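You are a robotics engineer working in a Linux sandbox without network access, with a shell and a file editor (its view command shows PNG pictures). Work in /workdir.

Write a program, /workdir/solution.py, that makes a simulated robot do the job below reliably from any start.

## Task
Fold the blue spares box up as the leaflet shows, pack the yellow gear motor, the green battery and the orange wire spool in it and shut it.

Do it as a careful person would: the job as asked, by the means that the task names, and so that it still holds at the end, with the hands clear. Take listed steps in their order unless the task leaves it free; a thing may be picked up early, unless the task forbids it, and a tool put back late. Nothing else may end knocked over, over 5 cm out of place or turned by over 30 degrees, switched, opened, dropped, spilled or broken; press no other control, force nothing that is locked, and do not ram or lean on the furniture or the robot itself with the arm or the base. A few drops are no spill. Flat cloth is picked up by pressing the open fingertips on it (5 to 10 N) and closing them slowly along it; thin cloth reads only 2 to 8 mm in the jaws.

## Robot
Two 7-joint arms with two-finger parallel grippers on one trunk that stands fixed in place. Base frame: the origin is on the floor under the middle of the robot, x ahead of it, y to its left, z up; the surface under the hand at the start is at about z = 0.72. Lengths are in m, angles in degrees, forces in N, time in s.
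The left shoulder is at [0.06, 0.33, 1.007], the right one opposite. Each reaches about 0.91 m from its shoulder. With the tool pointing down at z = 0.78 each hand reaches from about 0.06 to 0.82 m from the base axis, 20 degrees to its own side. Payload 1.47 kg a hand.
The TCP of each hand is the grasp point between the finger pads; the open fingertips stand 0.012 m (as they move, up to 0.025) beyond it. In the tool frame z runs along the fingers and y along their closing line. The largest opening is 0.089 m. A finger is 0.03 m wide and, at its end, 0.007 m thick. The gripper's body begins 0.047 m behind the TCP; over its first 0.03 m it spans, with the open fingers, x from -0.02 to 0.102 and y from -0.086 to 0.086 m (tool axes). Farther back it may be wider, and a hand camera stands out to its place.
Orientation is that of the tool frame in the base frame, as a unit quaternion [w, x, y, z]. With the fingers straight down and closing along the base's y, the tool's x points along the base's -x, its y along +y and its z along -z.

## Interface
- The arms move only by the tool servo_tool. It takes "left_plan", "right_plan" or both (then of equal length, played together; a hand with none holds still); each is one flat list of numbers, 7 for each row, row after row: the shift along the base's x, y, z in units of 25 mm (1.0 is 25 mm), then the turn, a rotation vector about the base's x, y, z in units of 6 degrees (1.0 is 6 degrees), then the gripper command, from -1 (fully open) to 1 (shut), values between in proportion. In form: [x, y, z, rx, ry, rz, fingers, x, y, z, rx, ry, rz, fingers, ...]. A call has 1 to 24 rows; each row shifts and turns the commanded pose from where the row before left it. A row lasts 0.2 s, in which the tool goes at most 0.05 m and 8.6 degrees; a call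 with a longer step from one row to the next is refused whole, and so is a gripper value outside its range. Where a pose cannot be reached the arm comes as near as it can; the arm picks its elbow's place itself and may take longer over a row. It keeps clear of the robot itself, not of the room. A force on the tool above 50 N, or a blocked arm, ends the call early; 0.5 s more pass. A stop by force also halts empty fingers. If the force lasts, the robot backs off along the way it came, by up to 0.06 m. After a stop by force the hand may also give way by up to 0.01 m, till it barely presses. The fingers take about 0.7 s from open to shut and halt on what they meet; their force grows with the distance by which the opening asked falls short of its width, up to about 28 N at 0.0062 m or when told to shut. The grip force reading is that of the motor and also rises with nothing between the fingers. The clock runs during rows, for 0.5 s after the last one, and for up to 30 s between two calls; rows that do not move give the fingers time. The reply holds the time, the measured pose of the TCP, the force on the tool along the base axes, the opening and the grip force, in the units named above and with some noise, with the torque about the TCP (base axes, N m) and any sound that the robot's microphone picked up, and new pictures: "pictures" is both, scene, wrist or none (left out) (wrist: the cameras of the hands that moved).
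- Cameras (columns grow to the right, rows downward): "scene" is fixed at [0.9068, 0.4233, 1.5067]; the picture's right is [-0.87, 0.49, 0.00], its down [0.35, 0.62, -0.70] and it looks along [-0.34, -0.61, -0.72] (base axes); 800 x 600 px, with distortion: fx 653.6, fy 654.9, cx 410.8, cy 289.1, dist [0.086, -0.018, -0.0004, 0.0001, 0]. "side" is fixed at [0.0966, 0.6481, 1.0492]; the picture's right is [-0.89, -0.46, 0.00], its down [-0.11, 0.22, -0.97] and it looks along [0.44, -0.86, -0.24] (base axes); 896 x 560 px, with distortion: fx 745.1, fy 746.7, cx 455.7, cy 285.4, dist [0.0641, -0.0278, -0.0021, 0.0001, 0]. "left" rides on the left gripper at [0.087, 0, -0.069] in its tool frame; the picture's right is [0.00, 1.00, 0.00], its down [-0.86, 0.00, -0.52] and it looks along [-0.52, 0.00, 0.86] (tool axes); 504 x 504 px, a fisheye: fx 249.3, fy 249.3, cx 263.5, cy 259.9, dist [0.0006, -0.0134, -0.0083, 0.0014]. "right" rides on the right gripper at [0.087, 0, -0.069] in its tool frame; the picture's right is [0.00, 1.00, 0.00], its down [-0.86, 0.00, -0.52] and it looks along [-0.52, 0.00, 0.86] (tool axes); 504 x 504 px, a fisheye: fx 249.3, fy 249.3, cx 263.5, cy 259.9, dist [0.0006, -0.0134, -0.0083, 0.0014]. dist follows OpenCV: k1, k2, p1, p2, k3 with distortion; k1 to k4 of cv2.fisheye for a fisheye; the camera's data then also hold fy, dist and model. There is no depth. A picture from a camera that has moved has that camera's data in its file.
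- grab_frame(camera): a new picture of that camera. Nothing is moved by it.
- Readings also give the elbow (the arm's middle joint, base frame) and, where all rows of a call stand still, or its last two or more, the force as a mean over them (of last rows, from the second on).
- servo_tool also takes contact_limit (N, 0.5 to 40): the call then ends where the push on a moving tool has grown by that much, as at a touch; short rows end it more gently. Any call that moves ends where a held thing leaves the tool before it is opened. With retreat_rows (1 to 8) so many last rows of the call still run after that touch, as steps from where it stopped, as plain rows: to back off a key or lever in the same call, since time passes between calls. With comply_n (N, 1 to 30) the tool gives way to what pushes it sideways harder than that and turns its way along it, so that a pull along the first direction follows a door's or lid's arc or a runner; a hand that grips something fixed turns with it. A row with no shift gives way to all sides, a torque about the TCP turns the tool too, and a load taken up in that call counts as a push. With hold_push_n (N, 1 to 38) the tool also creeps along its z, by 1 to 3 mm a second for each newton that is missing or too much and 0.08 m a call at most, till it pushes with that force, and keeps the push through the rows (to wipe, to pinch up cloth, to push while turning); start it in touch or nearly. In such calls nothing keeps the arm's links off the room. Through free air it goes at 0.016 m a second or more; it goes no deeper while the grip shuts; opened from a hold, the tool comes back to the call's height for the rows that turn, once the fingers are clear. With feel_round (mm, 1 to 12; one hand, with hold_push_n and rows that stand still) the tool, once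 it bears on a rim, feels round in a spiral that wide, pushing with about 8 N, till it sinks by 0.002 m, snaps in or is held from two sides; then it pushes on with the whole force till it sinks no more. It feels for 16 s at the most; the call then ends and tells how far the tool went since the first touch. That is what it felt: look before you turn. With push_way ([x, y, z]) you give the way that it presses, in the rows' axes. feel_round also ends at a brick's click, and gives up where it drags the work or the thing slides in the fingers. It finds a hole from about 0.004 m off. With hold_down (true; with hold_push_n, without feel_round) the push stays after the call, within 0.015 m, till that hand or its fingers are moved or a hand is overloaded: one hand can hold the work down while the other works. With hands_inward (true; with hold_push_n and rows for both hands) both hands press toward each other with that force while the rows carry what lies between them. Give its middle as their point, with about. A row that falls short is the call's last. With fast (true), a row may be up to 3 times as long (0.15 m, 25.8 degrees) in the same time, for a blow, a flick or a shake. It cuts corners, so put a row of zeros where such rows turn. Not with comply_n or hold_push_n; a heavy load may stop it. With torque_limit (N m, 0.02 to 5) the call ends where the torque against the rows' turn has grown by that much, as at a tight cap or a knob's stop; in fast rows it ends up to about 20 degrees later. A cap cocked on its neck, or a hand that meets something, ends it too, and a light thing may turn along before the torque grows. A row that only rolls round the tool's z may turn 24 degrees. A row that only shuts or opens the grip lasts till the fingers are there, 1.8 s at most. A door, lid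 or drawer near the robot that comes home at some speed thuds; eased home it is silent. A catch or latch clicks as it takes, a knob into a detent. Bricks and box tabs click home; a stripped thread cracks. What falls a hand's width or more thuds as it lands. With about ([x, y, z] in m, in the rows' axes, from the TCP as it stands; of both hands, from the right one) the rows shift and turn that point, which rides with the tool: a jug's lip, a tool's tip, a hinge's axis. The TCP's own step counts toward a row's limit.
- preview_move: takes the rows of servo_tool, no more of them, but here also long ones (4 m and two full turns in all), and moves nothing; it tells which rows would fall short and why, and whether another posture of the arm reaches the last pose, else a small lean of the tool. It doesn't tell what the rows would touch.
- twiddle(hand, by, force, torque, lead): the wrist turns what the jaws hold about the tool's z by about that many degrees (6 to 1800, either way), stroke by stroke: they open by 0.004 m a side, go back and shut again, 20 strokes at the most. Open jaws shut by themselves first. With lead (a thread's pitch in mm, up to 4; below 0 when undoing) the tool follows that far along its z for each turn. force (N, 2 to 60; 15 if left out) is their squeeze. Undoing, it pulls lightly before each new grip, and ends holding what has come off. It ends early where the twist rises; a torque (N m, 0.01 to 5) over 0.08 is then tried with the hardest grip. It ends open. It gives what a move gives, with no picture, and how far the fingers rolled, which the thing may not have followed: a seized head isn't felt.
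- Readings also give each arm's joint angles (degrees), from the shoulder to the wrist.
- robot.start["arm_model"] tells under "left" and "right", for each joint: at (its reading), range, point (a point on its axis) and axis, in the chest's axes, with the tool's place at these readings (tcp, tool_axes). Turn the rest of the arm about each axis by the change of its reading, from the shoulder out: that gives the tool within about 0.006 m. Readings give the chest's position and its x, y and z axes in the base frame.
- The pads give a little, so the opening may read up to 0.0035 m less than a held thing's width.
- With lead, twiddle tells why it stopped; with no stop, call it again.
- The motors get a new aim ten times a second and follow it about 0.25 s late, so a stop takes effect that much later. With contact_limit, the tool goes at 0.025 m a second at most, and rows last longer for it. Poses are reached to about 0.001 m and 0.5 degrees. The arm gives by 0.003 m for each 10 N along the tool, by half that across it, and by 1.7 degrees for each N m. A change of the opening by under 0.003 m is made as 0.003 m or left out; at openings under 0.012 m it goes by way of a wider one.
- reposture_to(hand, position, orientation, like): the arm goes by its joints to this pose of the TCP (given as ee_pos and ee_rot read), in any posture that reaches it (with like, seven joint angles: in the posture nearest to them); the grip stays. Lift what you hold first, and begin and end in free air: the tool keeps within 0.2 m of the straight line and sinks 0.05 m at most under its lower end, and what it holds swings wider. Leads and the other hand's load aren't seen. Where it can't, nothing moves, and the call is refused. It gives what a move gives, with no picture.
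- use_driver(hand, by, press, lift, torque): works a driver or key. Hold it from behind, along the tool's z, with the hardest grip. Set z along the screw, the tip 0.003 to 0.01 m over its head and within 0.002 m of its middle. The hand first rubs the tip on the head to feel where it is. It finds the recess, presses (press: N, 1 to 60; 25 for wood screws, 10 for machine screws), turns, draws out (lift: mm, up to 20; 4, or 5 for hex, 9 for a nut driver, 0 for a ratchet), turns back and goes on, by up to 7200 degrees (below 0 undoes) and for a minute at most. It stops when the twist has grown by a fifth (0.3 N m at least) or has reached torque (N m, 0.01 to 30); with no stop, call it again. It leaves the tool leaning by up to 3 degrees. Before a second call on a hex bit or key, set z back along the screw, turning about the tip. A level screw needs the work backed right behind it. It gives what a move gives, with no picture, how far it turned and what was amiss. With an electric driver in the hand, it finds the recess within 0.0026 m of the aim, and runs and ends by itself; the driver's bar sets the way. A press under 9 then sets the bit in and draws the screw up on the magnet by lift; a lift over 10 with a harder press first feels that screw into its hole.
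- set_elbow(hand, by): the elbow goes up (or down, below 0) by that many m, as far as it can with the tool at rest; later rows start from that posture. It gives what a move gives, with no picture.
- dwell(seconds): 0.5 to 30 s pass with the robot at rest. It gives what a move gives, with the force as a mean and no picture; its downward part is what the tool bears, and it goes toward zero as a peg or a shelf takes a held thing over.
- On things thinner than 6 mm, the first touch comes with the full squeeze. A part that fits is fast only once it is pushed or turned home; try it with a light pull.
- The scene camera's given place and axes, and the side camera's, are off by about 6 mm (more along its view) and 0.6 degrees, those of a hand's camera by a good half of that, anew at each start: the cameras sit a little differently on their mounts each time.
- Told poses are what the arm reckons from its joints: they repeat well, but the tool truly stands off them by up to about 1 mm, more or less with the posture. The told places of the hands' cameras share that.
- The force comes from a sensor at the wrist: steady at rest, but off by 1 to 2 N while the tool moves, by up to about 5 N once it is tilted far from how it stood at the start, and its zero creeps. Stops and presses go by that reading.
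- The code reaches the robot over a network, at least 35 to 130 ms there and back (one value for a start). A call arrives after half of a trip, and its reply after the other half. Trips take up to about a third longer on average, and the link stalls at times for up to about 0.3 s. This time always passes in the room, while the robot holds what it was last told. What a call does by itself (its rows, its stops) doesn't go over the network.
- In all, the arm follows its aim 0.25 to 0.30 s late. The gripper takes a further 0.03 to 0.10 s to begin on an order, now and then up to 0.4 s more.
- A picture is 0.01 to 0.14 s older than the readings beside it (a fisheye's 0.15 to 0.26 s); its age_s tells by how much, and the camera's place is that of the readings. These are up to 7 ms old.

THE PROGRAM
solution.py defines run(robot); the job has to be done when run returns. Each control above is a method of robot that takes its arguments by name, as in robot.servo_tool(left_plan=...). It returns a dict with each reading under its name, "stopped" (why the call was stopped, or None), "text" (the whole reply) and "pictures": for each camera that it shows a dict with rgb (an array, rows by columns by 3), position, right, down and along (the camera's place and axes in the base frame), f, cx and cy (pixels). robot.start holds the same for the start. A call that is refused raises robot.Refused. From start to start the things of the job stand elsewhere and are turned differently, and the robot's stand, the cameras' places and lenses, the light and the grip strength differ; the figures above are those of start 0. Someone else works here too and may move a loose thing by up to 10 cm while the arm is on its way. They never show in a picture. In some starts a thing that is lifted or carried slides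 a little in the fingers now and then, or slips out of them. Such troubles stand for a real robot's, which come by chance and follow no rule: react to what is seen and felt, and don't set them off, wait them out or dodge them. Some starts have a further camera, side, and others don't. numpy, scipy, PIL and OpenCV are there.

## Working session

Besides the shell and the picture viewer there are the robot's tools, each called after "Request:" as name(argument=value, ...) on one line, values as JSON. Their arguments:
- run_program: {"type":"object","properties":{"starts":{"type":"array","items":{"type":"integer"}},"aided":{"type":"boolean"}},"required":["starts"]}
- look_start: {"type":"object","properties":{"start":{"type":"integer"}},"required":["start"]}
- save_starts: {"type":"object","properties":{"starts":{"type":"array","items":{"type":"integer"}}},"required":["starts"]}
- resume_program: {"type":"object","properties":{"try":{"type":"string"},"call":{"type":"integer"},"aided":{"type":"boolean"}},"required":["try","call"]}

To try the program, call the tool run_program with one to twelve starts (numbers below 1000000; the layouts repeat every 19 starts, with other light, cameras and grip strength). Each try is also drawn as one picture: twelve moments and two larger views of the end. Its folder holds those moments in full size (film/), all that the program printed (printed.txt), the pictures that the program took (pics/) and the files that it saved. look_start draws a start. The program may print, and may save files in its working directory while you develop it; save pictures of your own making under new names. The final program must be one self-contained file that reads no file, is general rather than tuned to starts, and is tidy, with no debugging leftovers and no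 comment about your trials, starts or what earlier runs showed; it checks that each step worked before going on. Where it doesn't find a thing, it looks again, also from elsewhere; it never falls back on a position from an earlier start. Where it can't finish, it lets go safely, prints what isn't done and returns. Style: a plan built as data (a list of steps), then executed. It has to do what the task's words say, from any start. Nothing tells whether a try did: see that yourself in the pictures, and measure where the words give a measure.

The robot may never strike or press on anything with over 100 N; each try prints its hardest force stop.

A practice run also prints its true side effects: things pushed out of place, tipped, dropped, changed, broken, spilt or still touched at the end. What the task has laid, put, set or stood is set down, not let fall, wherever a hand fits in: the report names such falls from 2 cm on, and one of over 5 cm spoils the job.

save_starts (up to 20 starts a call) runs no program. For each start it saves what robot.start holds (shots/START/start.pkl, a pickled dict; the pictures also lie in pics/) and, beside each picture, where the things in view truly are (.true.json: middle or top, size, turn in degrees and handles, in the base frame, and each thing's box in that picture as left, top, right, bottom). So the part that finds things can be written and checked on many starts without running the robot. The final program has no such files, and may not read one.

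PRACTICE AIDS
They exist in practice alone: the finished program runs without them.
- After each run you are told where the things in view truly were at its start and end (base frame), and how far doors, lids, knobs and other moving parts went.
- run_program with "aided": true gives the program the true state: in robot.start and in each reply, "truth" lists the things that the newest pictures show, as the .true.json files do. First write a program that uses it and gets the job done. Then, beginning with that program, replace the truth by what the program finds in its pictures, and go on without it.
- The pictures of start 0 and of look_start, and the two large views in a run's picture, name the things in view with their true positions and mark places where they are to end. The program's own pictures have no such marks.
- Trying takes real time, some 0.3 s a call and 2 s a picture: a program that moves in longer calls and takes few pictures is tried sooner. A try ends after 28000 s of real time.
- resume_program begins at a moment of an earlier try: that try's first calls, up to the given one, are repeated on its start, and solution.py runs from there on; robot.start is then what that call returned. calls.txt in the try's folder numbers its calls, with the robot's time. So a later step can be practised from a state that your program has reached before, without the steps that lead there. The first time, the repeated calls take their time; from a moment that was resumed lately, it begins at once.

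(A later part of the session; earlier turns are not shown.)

```bash
cd /workdir && cat src/c_vision.py && cat dev/debug.py && cat build.sh
```

```text
# ---------------------------------------------------------------- seeing

TABLE_COLOUR = np.float32([190, 159, 113])
CELL = 5.0
GRID_X, GRID_Y = np.arange(100, 950, CELL), np.arange(-650, 750, CELL)


def grid_at(height):
    return np.stack(np.broadcast_arrays(GRID_X[:, None], GRID_Y, height), -1)


def cells(points):
    """Indices into a map of the table."""
    return tuple(np.clip((points[..., k] - axis[0]) / CELL + 0.5, 0, len(axis) - 1).astype(int)
                 for k, axis in enumerate((GRID_X, GRID_Y)))


class Camera:
    """What is learnt about a camera: how it sits off its told place, and its colour cast."""

    def __init__(self):
        self.mount = SAME
        self.gain = None


class View:
    """One picture."""

    def __init__(self, camera, picture):
        self.camera, self.lens = camera, picture
        self.told = shift(*1000 * np.array(picture['position']))
        self.told[:3, :3] = np.transpose([picture['right'], picture['down'], picture['along']])
        rgb = picture['rgb'].astype(np.float32) + 6
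        if camera.gain is None:
            camera.gain = TABLE_COLOUR / np.median(rgb[(rgb[..., 2] < 0.74 * rgb[..., 0]) & (rgb[..., 0] > 90)], 0)
        self.rgb = cv2.GaussianBlur(rgb * camera.gain, (0, 0), 0.7)
        red, _, blue = np.moveaxis(self.rgb, -1, 0)
        self.tint = blue - red
        self.card = (blue > 1.42 * red) & (blue > 32)
        self.bare = (blue < 0.72 * red) & (red > 40)

    def pixels(self, points, mount=None):
        pose = self.told @ (self.camera.mount if mount is None else mount)
        x, y, z = np.moveaxis((points - pose[:3, 3]) @ pose[:3, :3], -1, 0)
        k = self.lens['dist']
        if self.lens['model'] == 'fisheye':
            off = np.hypot(x, y) + 1e-9
            angle = np.minimum(np.arctan2(off, z), 1.5)
            scale = angle * np.polyval([*k[3::-1], 1], angle ** 2) / off
            u, v = x * scale, y * scale
        else:
            x, y = (np.clip(w / np.maximum(z, 1), -1.2, 1.2) for w in (x, y))
            square = x * x + y * y
            scale = np.polyval([k[4], k[1], k[0], 1], square)
            u = x * scale + 2 * k[2] * x * y + k[3] * (square + 2 * x * x)
            v = y * scale + 2 * k[3] * x * y + k[2] * (square + 2 * y * y)
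        return np.stack([self.lens['f'] * u + self.lens['cx'], self.lens['fy'] * v + self.lens['cy']], -1)

    def shows(self, look):
        return look(*np.moveaxis(self.rgb, -1, 0))

    def read(self, image, points):
        return sample(image, self.pixels(points))

    def overlap(self, place, shape):
        """How many more pixels of card than of table the model covers."""
        rim = np.int32(np.rint(self.pixels(carry(place, folded(shape, RIM)))))
        mask = np.zeros(self.card.shape, np.uint8)
        for index in range(len(PANELS)):
            cv2.fillPoly(mask, [rim[RIM[:, 0] == index]], 1)
        return int(self.card[mask > 0].sum()) - int(self.bare[mask > 0].sum())

    def silhouette(self, place, shape):
        """The rim samples that should show against the table: which, on what face, their pixels and outward normals."""
        panels, panel = place @ panel_poses(shape), RIM[:, 0].astype(int)
        face = (dot(self.told[:3, 3] - panels[:, :3, 3], panels[:, :3, 2]) > CARD / 2)[panel].astype(int)
        spot = self.pixels(carry(place, folded(shape, RIM, CARD * face)))
        ahead = self.pixels(carry(place, folded(shape, np.c_[panel, RIM[:, 1:3] + RIM[:, 3:5]], CARD * face))) - spot
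        mask = np.zeros(np.multiply(self.card.shape, 3), np.uint8)
        for index in range(len(PANELS)):
            cv2.fillPoly(mask, [np.int32(np.rint(3 * spot[panel == index]))], 1)
        which = np.tile(np.arange(len(RIM)), 2)
        normal = np.concatenate([unit(ahead)[:, ::-1] * signs for signs in ((1, -1), (-1, 1))])
        inside = sample(mask, 3 * (spot[which] + np.array([-2.5, 1, 2.5, 4, 6])[:, None, None] * normal)) > 0.5
        keep = inside[0] & ~inside[1:].any(0) & (norm(ahead)[which] > 0.3 * np.median(norm(ahead)))
        return which[keep], face[which[keep]], spot[which[keep]], normal[keep]

    def edges(self, spot, normal, reach):
        """How far along each normal the card gives way to the table (nan where not), and where the picture says otherwise."""
        steps = np.arange(-reach - 2.5, reach + 3, 0.5)
        line = spot[:, None] + steps[:, None] * normal[:, None]
        tint, card, bare = (sample(image, line) for image in (self.tint, self.card, self.bare))
        bend = tint[:, 5:-5] - (tint[:, :-10] + tint[:, 10:]) / 2
        edge = (bend[:, :-1] > 0) & (bend[:, 1:] <= 0) & (card[:, :-11] > 0.5) & (bare[:, 11:] > 0.5)
        offset = np.where(edge, steps[5:-6] + 0.5 * bend[:, :-1] / (np.abs(np.diff(bend)) + 1e-6), np.inf)
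        offset = np.take_along_axis(offset, np.abs(offset).argmin(1)[:, None], 1)[:, 0]
        middle = len(steps) // 2
        return np.where(edge.any(1), offset, np.nan), (bare[:, middle - 5] > 0.5) | (card[:, middle + 5] > 0.5)


def sample(image, pixels):
    if not pixels.size:
        return np.zeros(pixels.shape[:-1] + image.shape[2:])
    return cv2.remap(image if image.dtype == np.uint8 else np.float32(image), np.float32(pixels), None, cv2.INTER_LINEAR)


def agreement(views, place, shape):
    """How many points of the model's outline the pictures bear out, and how many they speak against."""
    counts = np.zeros(2)
    for view in views:
        offset, against = view.edges(*view.silhouette(place, shape)[2:], 2)
        counts += np.isfinite(offset).sum(), (against & np.isnan(offset)).sum()
    return counts


def fit(views, place, shape, creases=(), cameras=(), reaches=(10, 6, 4, 2, 2)):
    """Bring the model's outline onto the pictures' by moving the box and the named creases.

    With `cameras`, their mounts are found as well.
    """
    spread = np.r_[30, 30, 10, [8] * len(creases),
                   [4, 4, 4, 0.4, 0.4, 0.4] * len(cameras), [0.7] * 3 * len(views) * bool(cameras)]

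    def model(values):
        own, angles, mounts, drifts = np.split(values, np.cumsum([3, len(creases), 6 * len(cameras)]))
        return (place @ shift(*own[:2]) @ turn(Z, own[2]),
                {**shape, **{name: shape.get(name, 0) + change for name, change in zip(creases, angles)}},
                {camera: shift(*mount[:3]) @ turn(mount[3:]) for camera, mount in zip(cameras, mounts.reshape(-1, 6))},
                dict(zip(views, drifts.reshape(-1, 3))))

    def misses(values, matches):
        at, angles, mounts, drifts = model(values)
        faces = carry(at, np.array([folded(angles, RIM, height) for height in (0, CARD)]))
        return np.concatenate([dot(view.pixels(faces[face, which] + drifts.get(view, 0), mounts.get(view.camera)) - seen, normal)
                               for view, which, face, seen, normal in matches])

    values = np.zeros(len(spread))
    for reach in reaches:
        matches = []
        for view in views:
            which, face, spot, normal = view.silhouette(*model(values)[:2])
            offset = view.edges(spot, normal, reach)[0]
            found = np.isfinite(offset)
            matches.append((view, which[found], face[found], (spot + offset[:, None] * normal)[found], normal[found]))
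        miss = misses(values, matches)
        slopes = np.transpose([(misses(values + 0.01 * nudge, matches) - miss) / 0.01 for nudge in np.eye(len(values))])
        change = np.zeros(len(values))
        for _ in range(4):
            weighted = slopes.T / (1 + ((miss + slopes @ change) * 4 / reach) ** 2)
            change = -np.linalg.solve(weighted @ slopes + np.diag(spread ** -2.0), weighted @ miss + values / spread ** 2)
        values = values + change
        for camera, mount in model(values)[2].items():
            camera.mount = mount
    return model(values)[:2]


def search(views, shape, table, turns):
    """Where on the table, at one of the turns, a box of this shape covers the most card and the least wood."""
    points = folded(shape, FACES)
    levels, level = np.unique(np.rint(points[:, 2] / 10), return_inverse=True)
    votes = np.array([sum(view.read(view.card - 2.0 * view.bare, grid_at(table + 10 * height)) for view in views)
                      for height in levels])
    votes = np.pad(votes, ((0, 0), (60, 60), (60, 60)))
    best = []
    for degrees in turns:
        offsets = np.int32(np.rint(carry(turn(Z, degrees), points)[:, :2] / CELL)) + 60
        score = sum(votes[k, i:i + len(GRID_X), j:j + len(GRID_Y)] for k, (i, j) in zip(level, offsets))
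        i, j = np.unravel_index(score.argmax(), score.shape)
        best.append((score[i, j], GRID_X[i], GRID_Y[j], degrees))
    _, x, y, degrees = max(best)
    return shift(x, y, table) @ turn(Z, degrees)


def yellow(red, green, blue):
    return (green > 0.91 * red) & (green < 1.12 * red) & (blue < 0.76 * green) & (green > 50)


def green(red, green, blue):
    return (green > 1.2 * red) & (green > 1.15 * blue) & (green > 30)


def orange(red, green, blue):
    return (green < 0.66 * red) & (blue < 0.55 * red) & (red > 50)


def pale(red, green, blue):
    return 8 * np.log(blue)


def oblong(left, right, near, far):
    return trace([(left, near), (right, near), (right, far), (left, far)])


@dataclass
class Part:
    """A part lies with its length along y. Its marks are patches: how each looks, at which heights, and its outline."""
    colour: object
    length: float
    height: float
    marks: list
    contrast: float = 0.33
    grips: tuple = (0, 180)


PARTS = {
    'yellow gear motor': Part(yellow, 61, 22, [(yellow, (7, 25), oblong(-9.5, 9.5, -30.5, 17.5)),
                                               (pale, (15,), np.r_[oblong(11, 18, -23, -17), oblong(-18, -11, -23, -17)][::2])]),
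    'green battery': Part(green, 68, 19, [(green, (5, 22), oblong(-18.5, 18.5, -34, 34))]),
    'orange wire spool': Part(orange, 48, 28, [(pale, (32,), trace([(24 * cos(a), 24 * sin(a)) for a in range(0, 360, 10)]))],
                              0.85, range(0, 360, 30)),
}


def spot_part(views, part, table, within):
    """Roughly where on the map's cells `within` a part's colour shows, or None."""
    grid = grid_at(table + 4 + part.height / 2)
    votes = sum(np.minimum(ndimage.gaussian_filter(view.read(view.shows(part.colour), grid), 3), 0.25) for view in views) * within
    if votes.max() < 0.04:
        return None
    peaks, _ = ndimage.label(votes > 0.7 * votes.max())
    return grid[peaks == peaks.flat[votes.argmax()]].mean(0) * (1, 1, 0) + table * Z


def find_part(view, part, near):
    """The pose of a part that lies within 150 mm of a point of the table, or None."""
    grid = near + np.stack(np.broadcast_arrays(np.arange(400), np.arange(400)[:, None], 0), -1) - (200, 200, 0)
    patches = [(ndimage.gaussian_filter(np.min([view.read(view.shows(look), grid + height * Z) for height in heights], 0), 1.2),
                [np.vstack([rim[:, :2] + rim[:, :1:-1] * (-off, off) for off in offs]) for offs in ((1.3, 3), (-1.3, -3))]) for look, heights, rim in part.marks]

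    def best_spot(spots, degrees):
        spin = turn(Z, degrees)[:2, :2]
        steps = [np.subtract(*(sample(image, spots[:, None] + points @ spin.T) for points in pair)) for image, pair in patches]
        contrast = np.clip(np.hstack(steps), -1, 1).mean(1)
        return contrast.max(), *spots[contrast.argmax()], degrees

    x, y, degrees = 200, 200, 0
    for shifts, turns in ((np.arange(-150, 151, 3), np.arange(0, 360, 7.5)), (np.arange(-4, 4.1, 0.5), np.arange(-8, 9))):
        spots = np.array(list(itertools.product(x + shifts, y + shifts)))
        contrast, x, y, degrees = max(best_spot(spots, angle) for angle in degrees + turns)
    return shift(*near + (x - 200, y - 200, 0)) @ turn(Z, degrees) if contrast > part.contrast else None


class Room:
    """What stands on the table beside the box: the tray, the leaflet that leans away behind it, the table's edges and the wall."""

    LOW, LEVEL = 36, 10

    def __init__(self, views, place):
        self.table = place[2, 3]
        grid = grid_at(self.table)
        wood = seen = shine = 0
        for view in views:
            red, green, _ = np.moveaxis(view.rgb, -1, 0)
            lit = view.rgb.max(-1) > 45
            lit[430:] &= view.lens['model'] != 'fisheye'
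            plain = lit & view.bare & (green > 0.78 * red) & (green < 0.92 * red)
            wood, seen, shine = (total + view.read(image, grid) for total, image in ((wood, plain), (seen, lit), (shine, plain * red)))
        rise = np.diff(ndimage.gaussian_filter1d(np.percentile(shine / (seen + 0.01), 60, axis=1), 1), prepend=0)
        self.edge = GRID_X[np.argmax(rise * (GRID_X < place[0, 3]) * (GRID_X > 150))]
        blank = np.zeros(grid.shape[:2], bool)
        blank[cells(carry(place, folded({}, np.r_[RIM[:, :3], FACES])))] = True
        blank = ndimage.binary_dilation(ndimage.binary_closing(blank, iterations=3), iterations=1)
        taken = ndimage.binary_opening((wood < 0.4 * seen + 0.01) & ~blank, iterations=2, border_value=1) | (grid[..., 0] < self.edge)
        sides = GRID_Y[np.mean(taken[GRID_X > self.edge], 0) < 0.85][[0, -1]]
        self.wall = sides[0]
        self.top = (grid[..., 0] > self.edge) & (GRID_Y > sides[0] + 20) & (GRID_Y < sides[1] - 20)
        self.parts = {name: spot_part(views, part, self.table, self.top & (grid[..., 0] < 800)) for name, part in PARTS.items()}
        tray = np.any([norm(grid - at) < 100 for at in self.parts.values() if at is not None] + [~self.top], 0)
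        tall = ndimage.binary_opening(taken & ~tray, iterations=3)
        foot = np.where(tall.any(0), GRID_X[tall.argmax(0)], np.inf)
        foot = ndimage.grey_erosion(np.minimum(foot, 2000), structure=-0.4 * CELL * np.abs(np.arange(-16, 17)))
        height = np.clip(1.4 * (grid[..., 0] - foot) + self.LEVEL, 0, 330) * tall
        solid = height[..., None] > self.LEVEL * np.arange(45)
        self.to_tall = ndimage.distance_transform_edt(~solid, (CELL, CELL, self.LEVEL)) if solid.any() else solid + 999.0
        self.free, self.open = (CELL * (ndimage.distance_transform_edt(~mask) - ndimage.distance_transform_edt(mask))
                                for mask in (taken, taken & self.top | (grid[..., 0] < 185)))

    def clearance(self, points, plan):
        """How far the points are from the leaflet and from low things, by the map `free` (of bare table) or `open`."""
        height = points[..., 2] - self.table
        tall = self.to_tall[(*cells(points), np.clip(height / self.LEVEL + 0.5, 0, 44).astype(int))]
        return np.minimum(tall, np.maximum(plan[cells(points)], height - self.LOW))

# ======== development harness (not part of the final program)
import pickle, time, os, traceback, zlib
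np.set_printoptions(suppress=True,linewidth=220,precision=1)
class D: truth={}; fresh=set(); calls=0; t=0; job=None; log=[]; nlook=0; pics=[]
def note(*a): D.log.append('%4d %5.0f '%(D.calls,D.t)+' '.join(str(x) for x in a)); open('log.txt','a').write(D.log[-1]+'\n')
def short(n): return ''.join(w[0] for w in n.split()).upper() if ' ' in n else n
def absorb(o):
    t=o.get('truth')
    if t:
        t=t['things'] if isinstance(t,dict) else t
        for x in t:
            n=x['name'].replace('blue spares box ','').replace('lid wing','wing').replace('lid flap','tuck'); D.truth[n]=x; D.fresh.add(n)
    if o.get('time_s') is not None: D.t=o['time_s']
class Spy:
    def __init__(s,r): s.r=r; s.start=r.start; s.Refused=r.Refused; absorb(r.start)
    def __getattr__(s,n):
        def f(**k):
            D.calls+=1
            try: o=getattr(s.r,n)(**k)
            except s.r.Refused as e: note('REFUSED',n,str(e)[:200]); raise
            if n!='grab_frame': D.fresh=set()
            else: D.pics.append((D.calls,k['camera']))
            absorb(o)
            for l in o['text'].split('\n'):
                if 'heard' in l or 'short' in l: note('   >>',l[:160])
            if o.get('stopped') and 'as much as was asked' not in str(o['stopped']): note('   !!',str(o['stopped'])[:140])
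            if n=='servo_tool' and TRACE and D.job:
                for h in D.job.hands.values():
                    if h.side+'_plan' in k:
                        old=D.job.rig.reply; D.job.rig.reply=o
                        open('trace.txt','a').write('%d %.1f %s %d c-%s c+%s F%s g%.1f %s\n'%(D.calls,D.t,h.side[0],len(k[h.side+'_plan'])//7,h.point(-15),h.point(15),h.force(),h.opening(),'STOP' if o['stopped'] else '')); D.job.rig.reply=old
            return o
        return f
def truth_place():
    T=D.truth
    if 'blue spares box' not in D.fresh: return None
    A=[(0,0)]; B=[T['blue spares box']['centre'][:2]]
    for k,v in {'front wall':(0,-61.5),'back wall':(0,61.5),'left side':(-81.5,0),'right side':(81.5,0)}.items():
        if k in D.fresh: A.append(v); B.append(T[k]['pivot'][:2])
    A=np.array(A,float); B=np.array(B)*1000; a=A-A.mean(0); b=B-B.mean(0)
    yaw=bearing((a*b).sum(),(a[:,0]*b[:,1]-a[:,1]*b[:,0]).sum()) if len(A)>2 else T['blue spares box']['yaw']; R=turn(Z,yaw)
    return shift(*(B.mean(0)-R[:2,:2]@A.mean(0)),720.0)@R
def xyyaw(p): return np.array([*p[:3,3],bearing(p[0,0],p[1,0])])
def err(job):
    p=truth_place(); return '' if p is None else 'err%s'%xyyaw(inv(p)@job.place)
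def angles(job):
    return ' '.join('%s %.0f'%(short(n),a)+('/%.0f%s'%(D.truth[n]['now'],'' if n in D.fresh else '?') if n in D.truth else '') for n,a in job.shape.items())
def wrapm(cls,name,after,before=None):
    f=getattr(cls,name)
    def g(s,*a,**k):
        if before: before(s,*a,**k)
        r=f(s,*a,**k); after(s,r,*a,**k); return r
    setattr(cls,name,g)
def keep(kind,job,before):
    open('looks.pkl','ab').write(pickle.dumps(dict(kind=kind,call=D.calls,pics=D.pics[-3:],before=before,place=job.place,shape=job.shape,truth={n:D.truth[n] for n in D.fresh},tplace=truth_place())))
def pre(s,*a,**k): D.before=(s.place,dict(s.shape),list(a[0].folds) if a and isinstance(a[0],Step) else ())
wrapm(Job,'look',lambda s,r,*a:(note('  look',xyyaw(s.place),err(s),D.agree,angles(s)),keep('look',s,D.before)),pre)
wrapm(Job,'sight',lambda s,r,h,*a,**k:(note('  over',h.side,D.agree,np.int32(h.reading('joint angles'))),keep('over',s,D.before)),pre)
_find_part=find_part
def find_part(view,part,near):
    f=_find_part(view,part,near); n=[k for k,v in PARTS.items() if v is part][0]; t=D.truth.get(n)
    note('  part',n[:6],f if f is None else xyyaw(f)[[0,1,3]],t and (np.array(t['centre'])*1000,t.get('yaw')),'' if n in D.fresh else '?'); return f
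wrapm(Job,'survey',lambda s,r:note('survey',xyyaw(s.place),err(s),D.agree,'edge',s.room.edge,'wall',s.room.wall))
_agreement=agreement
def agreement(*a): D.agree=_agreement(*a).astype(int); return D.agree
_plan_slide=plan_slide
def plan_slide(steps,shape,room,place,grips):
    t=time.time(); p=_plan_slide(steps,shape,room,place,grips)
    note('  slide',p and (p[:3],len(p[3]),xyyaw(p[3][-1]),merits(steps,shape,room,p[3][-1][None])[:,0]),'%.1fs'%(time.time()-t)); return p
_Crew=Crew
def Crew(step,frame,worker,flipped,helper,hf):
    note('  crew',worker.side,'flip' if flipped else '','mirror' if np.linalg.det(frame)<0 else '','merit',merits([step],D.job.shape,D.job.room,D.job.place[None])[0],step.hold and helper.local(helper.aim)[:3,2],'hflip' if hf else '','hold F',helper.force() if step.hold else '')
    return _Crew(step,frame,worker,flipped,helper,hf)
class Halt(Exception): pass
_perform=perform
def perform(job,step,later):
    state={k:v for k,v in vars(job).items() if k not in('rig','hands')}
    if not os.path.exists('room.pkl'): open('room.pkl','wb').write(zlib.compress(pickle.dumps({k:(np.float16(v) if k=='to_tall' else v) for k,v in vars(job.room).items()}),1))
    state['room']=None; state['cameras']={k:vars(c) for k,c in job.cameras.items()}; state['plan']=[s.name for s in [step]+later]; state['parts']=job.room.parts
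    pickle.dump(state,open('state_%d.pkl'%D.calls,'wb'))
    note('STEP',step.name)
    if step.name==STOP or D.count==MAXSTEPS: raise Halt
    D.count+=1
    _perform(job,step,later)
_print=print
def print(*a): note('PRINT',*a); _print(*a)
_run=run; _init=Job.__init__
def init(s,r): _init(s,r); D.job=s
Job.__init__=init
def run(robot):
    D.count=0; t=time.time(); spy=Spy(robot)
    try:
        if RESUME:
            d,n=min(RESUME,key=lambda r:abs(D.t-[float(l.split()[1]) for l in open(f'/workdir/runs/{r[0]}/log.txt') if ' STEP ' in l and int(l.split()[0])==r[1]][0])); note('resume',d,n); D.calls=n; job=Job(spy); st=pickle.load(open(f'/workdir/runs/{d}/state_{n}.pkl','rb'))
            for k,c in st.pop('cameras').items(): vars(job.cameras[k]).update(c)
            names=st.pop('plan'); parts=st.pop('parts'); vars(job).update(st); job.room=Room.__new__(Room)
            vars(job.room).update(pickle.loads(zlib.decompress(open(f'/workdir/runs/{d}/room.pkl','rb').read()))); job.room.to_tall=np.float32(job.room.to_tall); job.room.parts=parts; job.room.wall=getattr(job.room,'wall',-630)
            job.hover=hover_height(job.shape)
            for h in job.hands.values(): h.gap=0
            every=SIDE_STEPS+LATER_STEPS; plan=[s for s in every if s.name in names or s.name[:-6] in names] if len(names)<len(every)-1 else [s for n in names for s in every if s.name==n]
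            plan+=[s for s in every[max(i for i,s in enumerate(every) if s.name in names)+1:]]
            try:
                while plan: perform(job,plan[0],plan[1:]); plan.pop(0)
            except Setback as e: print('Stopped',e)
        else: _run(spy)
    except Halt: pass
    except Exception: note(traceback.format_exc()); _print(traceback.format_exc()[-600:])
    note('END real %.0f'%(time.time()-t))
#!/bin/bash
# ./build.sh            -> final program;  ./build.sh dev "STOP=...;..." -> with harness
cd /workdir; cat src/*.py > solution.py
if [ "$1" = dev ]; then echo -e "\nSTOP=None; MAXSTEPS=99; RESUME=None; TRACE=True\n$2" >> solution.py; cat dev/debug.py >> solution.py; fi
python3 -c "import ast;ast.parse(open('/workdir/solution.py').read())" && wc -l solution.py
```

```bash
cd /workdir; ls runs | tail -20; cat dev/ed.py; cat dev/t19.py dev/t20.py dev/show.py
```

```text
052_start0
052_start12
052_start18
052_start2
052_start5
052_start8
053_start12
054_start12
055_start1
055_start10
055_start13
055_start14
055_start15
055_start16
055_start17
055_start3
055_start4
055_start6
055_start7
055_start9
def sub(path,a,b):
    path='/workdir/src/'+path.replace('.py','')+'.py' if '/' not in path else path
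    s=open(path).read(); assert s.count(a)==1,(path,a,s.count(a)); open(path,'w').write(s.replace(a,b))
def cut(path,a,b,new):
    path='/workdir/src/'+path.replace('.py','')+'.py' if '/' not in path else path
    s=open(path).read(); assert s.count(a)==1,(path,a,s.count(a)); i=s.index(a); j=s.index(b,i+1) if b else len(s); open(path,'w').write(s[:i]+new+s[j:])
exec(open('/workdir/dev/show.py').read())
run=sys.argv[1]; P=pic_by_call(run); calls=[int(c) for c in sys.argv[2:]]
ims=[cv2.putText(cv2.resize(loadpic(P[c])['rgb'],(504,504)),str(c),(5,20),0,0.6,(255,255,0),2) for c in calls]
sheet(ims,'/workdir/tmp.png',min(4,len(ims)))
import re,glob,sys,numpy as np
np.set_printoptions(suppress=True,precision=1,linewidth=200)
def trace(run):
    T=[]
    for l in open(run+'/trace.txt'):
        m=re.match(r'(\d+) (\S+) (\w) (\d+) c-\[(.*?)\] c\+\[(.*?)\] F\[(.*?)\] g(\S+) ?(\w*)',l)
        T.append(dict(n=int(m[1]),h=m[3],rows=int(m[4]),a=np.array(m[5].split(),float),b=np.array(m[6].split(),float),F=np.array(m[7].split(),float),stop=m[9]))
    return T
if __name__=='__main__':
  for run in sorted(glob.glob('runs/'+sys.argv[1]+'*')):
    L=open(run+'/log.txt').read().split('\n'); T=trace(run); step=None
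    for i,l in enumerate(L):
        if ' STEP ' in l: step=l.split('STEP ')[1]
        if ' crew ' in l: c=int(l.split()[0]); crew=l
        if ' look ' in l and step and re.match('fold the (left|right) '+sys.argv[2],step) and 'c' in dir() and c:
            n=int(l.split()[0]); W=[t for t in T if c<t['n']<n and t['h']==crew.split()[3][0] and abs(t['a'][0])<60]
            key=step.split()[2][0].upper()+sys.argv[2][0].upper(); m=re.search(key+r' (\S+)',l); c=0
            touch=[t for t in W if t['F'][0]>8 and t['a'][2]<4]
            if not W: continue
            e=min(W,key=lambda t:np.arctan2(-t['a'][2],t['a'][0]) if t['a'][2]<45 else 9)
            print(run[5:],key,m and m[1],'touch',touch and touch[0]['a'][0],'end',e['a'][::2],'ang %.1f'%(np.degrees(np.arctan2(e['a'][2]-1.5,e['a'][0]))+2.9),'F',e['F'],re.search(r'err\[.*?\]',l) and re.search(r'err\[.*?\]',l)[0])
exec(open('/workdir/dev/vlib.py').read())
import sys
def looks(run):
    f=open(f'/workdir/runs/{run}/looks.pkl','rb'); L=[]
    while True:
        try: L.append(pickle.load(f))
        except EOFError: return L
def cams_of(run):
    st=pickle.load(open(sorted(glob.glob(f'/workdir/runs/{run}/state_*.pkl'))[0],'rb')); C={}
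    for k,c in st['cameras'].items(): C[k]=Camera(); vars(C[k]).update(c)
    return C
def pics_of(run):
    fs=sorted(glob.glob(f'/workdir/runs/{run}/pics/*.png'),key=lambda f:int(os.path.basename(f).split('_')[0]))
    return {(int(os.path.basename(f).split('_')[0]),os.path.basename(f)[:-4].split('_')[1]):f for f in fs}
def pic_by_call(run):
    fs=[f for k,f in pics_of(run).items() if k[0]>0]
    calls=[int(l.split()[0]) for l in open(f'/workdir/runs/{run}/calls.txt') if 'grab_frame' in l]
    return dict(zip(calls[::-1],fs[::-1]))
def look_views(run,L,C,P):
    pics=L['pics'] if L['kind']=='look' else L['pics'][-1:]
    if not all(n in P and P[n].endswith(c+'.png') for n,c in pics): return None
    return [View(C[c],loadpic(P[n])) for n,c in pics]
```

```bash
cd /workdir && for s in 15 4 17; do echo == $s; grep -n -A14 'STEP roll' runs/055_start$s/log.txt | cut -c1-260 | head -18; done
```

```text
== 15
34: 257   437 STEP roll the front wall over and lock it
35- 260   442   over right [157   2] [ 55  35   1  93 -39  35 -13]
36- 267   454   crew left  mirror merit [0.5] [ 0.5  0.  -0.9]  hold F [-0.3  0.7 34.2]
37- 291   496    !! stopped in row 21 (left hand): the force on the tool passed its limit at 58 N (the readings are from after the stop); the commanded pose is 
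38- 300   505   look [528.2 202.  721.1  99.4] err[-0.3 -2.8  1.1 -0.1] [659  31] RS 89/92 RFE 93/88 RBE 82/98 LS 88/87 LFE 94/91? LBE 96/99 FW 56/51? WT 41/48 IW 7/3
39- 300   505 PRINT roll the front wall over and lock it: the left arm was stopped: stopped in row 21 (left hand): the force on the tool passed its limit at 58 N (the readings are from after the stop); the commanded pose is now the measured one
40- 300   505   slide ((0, 'left', 1), 8, array([568.2, 122. , 721.1,  39.4]), array([0.5, 0.5, 0.7, 0.9, 0.3, 0.5, 0.3, 1. , 1. , 0.4, 0.6])) 3.4s
41- 304   519   over left [202  52] [  5   5   0 127   0  47  15]
42- 316   536   look [568.6 122.2 721.1  39.8] err[ 0.2 -2.2  1.1  0.5] [622   6] RS 89/90? RFE 93/88? RBE 82/98? LS 88/87 LFE 94/90 LBE 96/98 FW 56/51 WT 41/48 IW 7/3
43- 319   541   over left [189  41] [  8  14   1 120  39  50 -22]
44- 326   552   crew right   merit [0.5] [ 0.4 -0.4 -0.9]  hold F [ 0.5 -0.5 36.3]
45- 352   589   look [568.8 122.1 721.1  39.7] err[ 0.3 -2.4  1.1  0.4] [613   6] RS 89/90? RFE 93/88? RBE 82/98? LS 88/87 LFE 94/90 LBE 96/98 FW 54/51 WT 44/48 IW 6/3
46- 352   589 PRINT roll the front wall over and lock it: the edge of the flap was not felt
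47- 352   589   slide None 3.2s
48- 355   602   over left [154   1] [ 11  29   0  94  23  77 130]
== 4
37: 274   479 STEP roll the front wall over and lock it
38- 277   486   over left [143   0] [ 13  19   0 114  35  57 146]
39- 284   497   crew right   merit [0.9] [ 0.3 -0.4 -0.9]  hold F [-0.3 -1.  35.3]
40- 309   542    !! stopped in row 19 (right hand): the force on the tool passed its limit at 55 N (the readings are from after the stop); the commanded pose is
41- 318   555   look [535.4  78.9 720.1  20.2] err[-0.5 -2.   0.1  0.3] [463  12] RS 89/84? RFE 90/82 RBE 90/99? LS 86/84 LFE 92/89 LBE 88/100? FW 53/50 WT 39/28 IW 16/17
42- 318   555 PRINT roll the front wall over and lock it: the right arm was stopped: stopped in row 19 (right hand): the force on the tool passed its limit at 55 N (the readings are from after the stop); the commanded pose is now the measured one
43- 318   555   slide None 5.6s
44- 321   571   over left [144   2] [ 13  18   0 113  34  59 147]
45- 328   582   crew right   merit [0.9] [ 0.4 -0.4 -0.9]  hold F [-0.5 -1.4 36.3]
46- 353   621   look [536.4  78.7 720.1  20.2] err[ 0.2 -1.7  0.1 -0.1] [525  39] RS 89/84? RFE 90/82 RBE 90/99? LS 86/84 LFE 92/89 LBE 88/100 FW 52/50 WT 56/28 IW -3/17
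47- 353   621 PRINT roll the front wall over and lock it: the edge of the flap was not felt
48- 353   621   slide None 6.0s
49- 356   637   over left [156   4] [ 17  32   0  88  17  83 121]
50- 363   648   crew right flip  merit [0.9] [-0.  -0.5 -0.9]  hold F [ 1.3  0.6 35.1]
51- 389   686   look [537.2  78.  720.1  20.1] err[-0.3 -1.9  0.1  0.1] [560  46] RS 89/84? RFE 90/81 RBE 90/99? LS 86/84 LFE 92/89 LBE 88/100 FW 52/50 WT 56/28 IW -4/17
== 17
42: 298   509 STEP roll the front wall over and lock it
43- 298   509   slide ((1, 'left', 1), 22, array([498.7, 204.6, 720.5,  36.8]), array([0.9, 0.3, 0.5, 0.6, 0.2, 0.3, 0.4, 1. , 1. , 0.9, 0.5])) 6.6s
44- 302   523   over left [237  11] [  8   3   0 132   0  43 118]
45- 315   543   look [499.2 203.1 720.5  37.3] err[-0.4 -3.9  0.5  0. ] [531   5] LS 89/87 LFE 90/88 LBE 89/96? RS 89/90? RFE 89/87? RBE 96/97
46- 318   550   over left [144   2] [ -7   4   7 134  38  52 145]
47- 325   561   crew right   merit [0.9] [ 0.4 -0.4 -0.9]  hold F [-0.4 -1.2 35.3]
48- 360   622    !! stopped in row 4 (right hand): the arm was blocked; the commanded pose is now the measured one
49- 369   634   look [501.1 204.3 720.5  38.5] err[ 0.3 -3.1  0.5  0.3] [409  23] LS 89/87 LFE 90/89 LBE 89/96? RS 89/90? RFE 89/87? RBE 96/97 FW 77/51 WT 95/56 IW 107/38
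50- 369   634 PRINT roll the front wall over and lock it: the right arm was stopped: stopped in row 4 (right hand): the arm was blocked; the commanded pose is now the measured one
51- 369   634   slide None 6.7s
52- 372   651   over left [116   0] [ -4   4   4 134  39  51 145]
53- 379   663   crew right   merit [0.9] [ 0.4 -0.4 -0.9]  hold F [ 0.  -0.8 34.5]
54- 404   700   look [500.8 204.2 720.5  38.3] err[-0.  -3.   0.5  0.1] [421  22] LS 89/87 LFE 90/89 LBE 89/96 RS 89/90? RFE 89/87? RBE 96/97? FW 72/51 WT 107/56 IW 95/38
55- 404   700 PRINT roll the front wall over and lock it: the edge of the flap was not felt
56- 404   700   slide None 6.3s
```

```bash
cd /workdir && awk '$1>=268 && $1<=292' runs/055_start15/trace.txt; echo; awk '$1>=306 && $1<=310' runs/055_start4/trace.txt; echo; awk '$1>=346 && $1<=361' runs/055_start17/trace.txt; ls runs/055_start15 runs/055_start15/film; grep -n '^ *291' runs/055_start15/calls.txt | cut -c1-300
```

```text
269 457.3 l 2 c-[ 94.8   0.3 109.4] c+[124.8   0.3 110.1] F[-0.2 -0.5  0.7] g0.0 
270 458.6 l 3 c-[95.   0.  55.4] c+[125.    0.1  56.2] F[ 0.1  0.1 -0.4] g0.0 
271 461.2 l 10 c-[95.9 -0.   5.5] c+[125.9   0.    6.3] F[ 0.2  0.1 -0.1] g0.0 
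272 462.2 l 2 c-[95.4 -0.1  5.8] c+[125.4  -0.1   6.6] F[ 0.1  0.2 -0.1] g0.0 
273 463.9 l 6 c-[95.6 -0.4  0.4] c+[125.6  -0.3   1.2] F[ 0.6 -0.3  1.2] g0.0 STOP
274 465.3 l 4 c-[89.7 -0.1 -0.2] c+[119.7  -0.1   0.7] F[ 0.1 -0.9  0.9] g0.0 
275 466.7 l 4 c-[89.2 -0.1  0.3] c+[119.2  -0.1   1.3] F[ 5.3 -0.1 -0.3] g0.0 
276 467.9 l 3 c-[89.  -0.   2.2] c+[119.   -0.1   3.4] F[ 8.3  0.1 -0.6] g0.0 
277 469.3 l 4 c-[88.8 -0.3  4.5] c+[118.8  -0.3   5.7] F[ 8.2 -0.1 -0.7] g0.0 
278 470.7 l 4 c-[88.5 -0.4  7.8] c+[118.5  -0.5   9.1] F[ 9.3 -0.1 -0.4] g0.0 
279 472.1 l 4 c-[87.4 -0.4 14.4] c+[117.4  -0.4  15.4] F[ 6.4 -0.6 -0.6] g0.0 
280 473.4 l 4 c-[85.8 -0.3 22.4] c+[115.7  -0.4  23.4] F[ 4.8 -0.6 -0.5] g0.0 
281 474.8 l 4 c-[83.  -0.4 30. ] c+[113.   -0.4  31. ] F[ 4.6 -0.3 -0.5] g0.0 
282 476.2 l 4 c-[80.  -0.6 36.9] c+[110.   -0.6  37.9] F[ 4.2 -0.7 -0.3] g0.0 
283 477.6 l 4 c-[76.4 -0.3 43.7] c+[106.4  -0.3  44.7] F[ 4.3 -0.7 -0.3] g0.0 
284 479.0 l 4 c-[71.9 -0.3 51.1] c+[101.9  -0.4  52.1] F[ 3.9 -0.2  0.3] g0.0 
285 480.4 l 4 c-[66.8 -0.6 57.7] c+[96.7 -0.6 58.7] F[ 4.3 -0.5  0.5] g0.0 
286 481.8 l 4 c-[61.6 -0.6 63.3] c+[91.6 -0.5 64.3] F[ 4.7 -0.3  1.8] g0.0 
287 483.2 l 4 c-[54.7 -0.4 68.3] c+[84.6 -0.4 69.2] F[ 3.4 -0.9  0.8] g0.0 
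288 484.6 l 4 c-[48.4 -0.2 72.8] c+[78.4 -0.2 73.8] F[ 3.8 -1.   2.1] g0.0 
289 486.0 l 4 c-[41.6 -0.3 76.7] c+[71.6 -0.3 77.7] F[ 3.  -1.3  2.1] g0.0 
290 491.4 l 24 c-[-17.9  -0.4  59.6] c+[12.1 -0.5 60.7] F[ 4.7 -0.5  3.5] g0.0 
291 496.1 l 24 c-[-45.1   0.2  39.4] c+[-15.2   0.1  41.8] F[-0.1 -0.8  5.5] g0.0 STOP
292 497.5 l 4 c-[535.  243.8 826.6] c+[564.5 248.8 828.8] F[-0.1 -0.1 -0.4] g0.0 

306 530.8 r 4 c-[46.8 -0.5 72.5] c+[76.8 -0.5 73.3] F[ 4.3 -2.1  2.5] g0.0 
307 532.3 r 4 c-[39.2 -0.4 77.2] c+[69.2 -0.3 78. ] F[ 3.5 -2.   2.1] g0.0 
308 537.7 r 24 c-[-19.7   0.3  59.3] c+[10.3  0.4 60.1] F[ 5.2 -3.7  6.2] g0.0 
309 542.1 r 24 c-[-54.2   7.8  45. ] c+[-24.2   7.4  46.5] F[ 0.6 -2.3  4.5] g0.0 STOP
310 543.5 r 4 c-[505.8  57.3 827.8] c+[515.9  29.  829.3] F[ 0.2 -0.2 -0.4] g0.0 

346 593.4 r 4 c-[52.4  0.4 67.6] c+[82.3  0.2 68.3] F[3.2 0.1 1.2] g0.0 
347 594.8 r 4 c-[44.7  0.3 72.6] c+[74.7  0.3 73.3] F[2.6 0.7 0.5] g0.0 
348 600.3 r 24 c-[-19.6   1.3  59.6] c+[10.4  1.2 60.3] F[ 4.6 -2.   4.7] g0.0 
349 605.7 r 24 c-[-57.5   1.7   8.2] c+[-27.6   1.7   8.7] F[-3.7  0.3  4.9] g0.0 
350 606.5 r 1 c-[-57.4   1.7   8.2] c+[-27.4   1.8   8.7] F[-3.6  0.3  4.9] g0.0 
351 608.2 r 5 c-[-56.4   1.6   8.4] c+[-26.4   1.8   8.7] F[-7.3  0.8  3.5] g0.0 
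352 609.6 r 4 c-[-55.    1.6   8.5] c+[-25.    1.8   8.8] F[-8.6 -0.5  5.2] g0.0 
353 611.0 r 4 c-[-54.8   1.6   8.5] c+[-24.8   1.9   8.7] F[-10.2  -0.1   5.9] g0.0 
354 612.5 r 4 c-[-54.7   1.5   8.7] c+[-24.7   1.9   8.7] F[-13.1  -1.3   7.3] g0.0 
355 613.9 r 4 c-[-54.3   1.5   8.5] c+[-24.3   2.    8.5] F[-15.7  -1.4   8.4] g0.0 
356 615.3 r 4 c-[-53.8   1.9   8.7] c+[-23.8   2.4   8.5] F[-17.6  -0.4   9. ] g0.0 
357 616.8 r 4 c-[-53.4   1.7   8.9] c+[-23.4   2.2   8.6] F[-20.5  -0.3   9.9] g0.0 
358 618.2 r 4 c-[-52.8   1.8   9. ] c+[-22.8   2.4   8.7] F[-22.3  -1.2  11.3] g0.0 
359 619.6 r 4 c-[-52.2   2.    8.8] c+[-22.2   2.7   8.4] F[-24.1  -2.   12.6] g0.0 
360 621.6 r 4 c-[-53.5   2.2   9.4] c+[-23.5   3.    8.9] F[-26.6  -3.1  15.2] g0.0 STOP
361 623.4 r 5 c-[476.2 168.5 830.4] c+[494.9 145.1 829.9] F[ 0.5  0.1 -0. ] g0.0 
runs/055_start15:
calls.txt
film
film.png
log.txt
looks.pkl
pics
printed.txt
room.pkl
solution.py
state_122.pkl
state_149.pkl
state_176.pkl
state_203.pkl
state_229.pkl
state_243.pkl
state_257.pkl
state_41.pkl
state_82.pkl
trace.txt

runs/055_start15/film:
00_0s.png
01_34s.png
02_72s.png
03_123s.png
04_169s.png
05_231s.png
06_294s.png
07_391s.png
08_461s.png
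09_536s.png
10_621s.png
11_667s.png
291:291 496.1 s servo_tool
```

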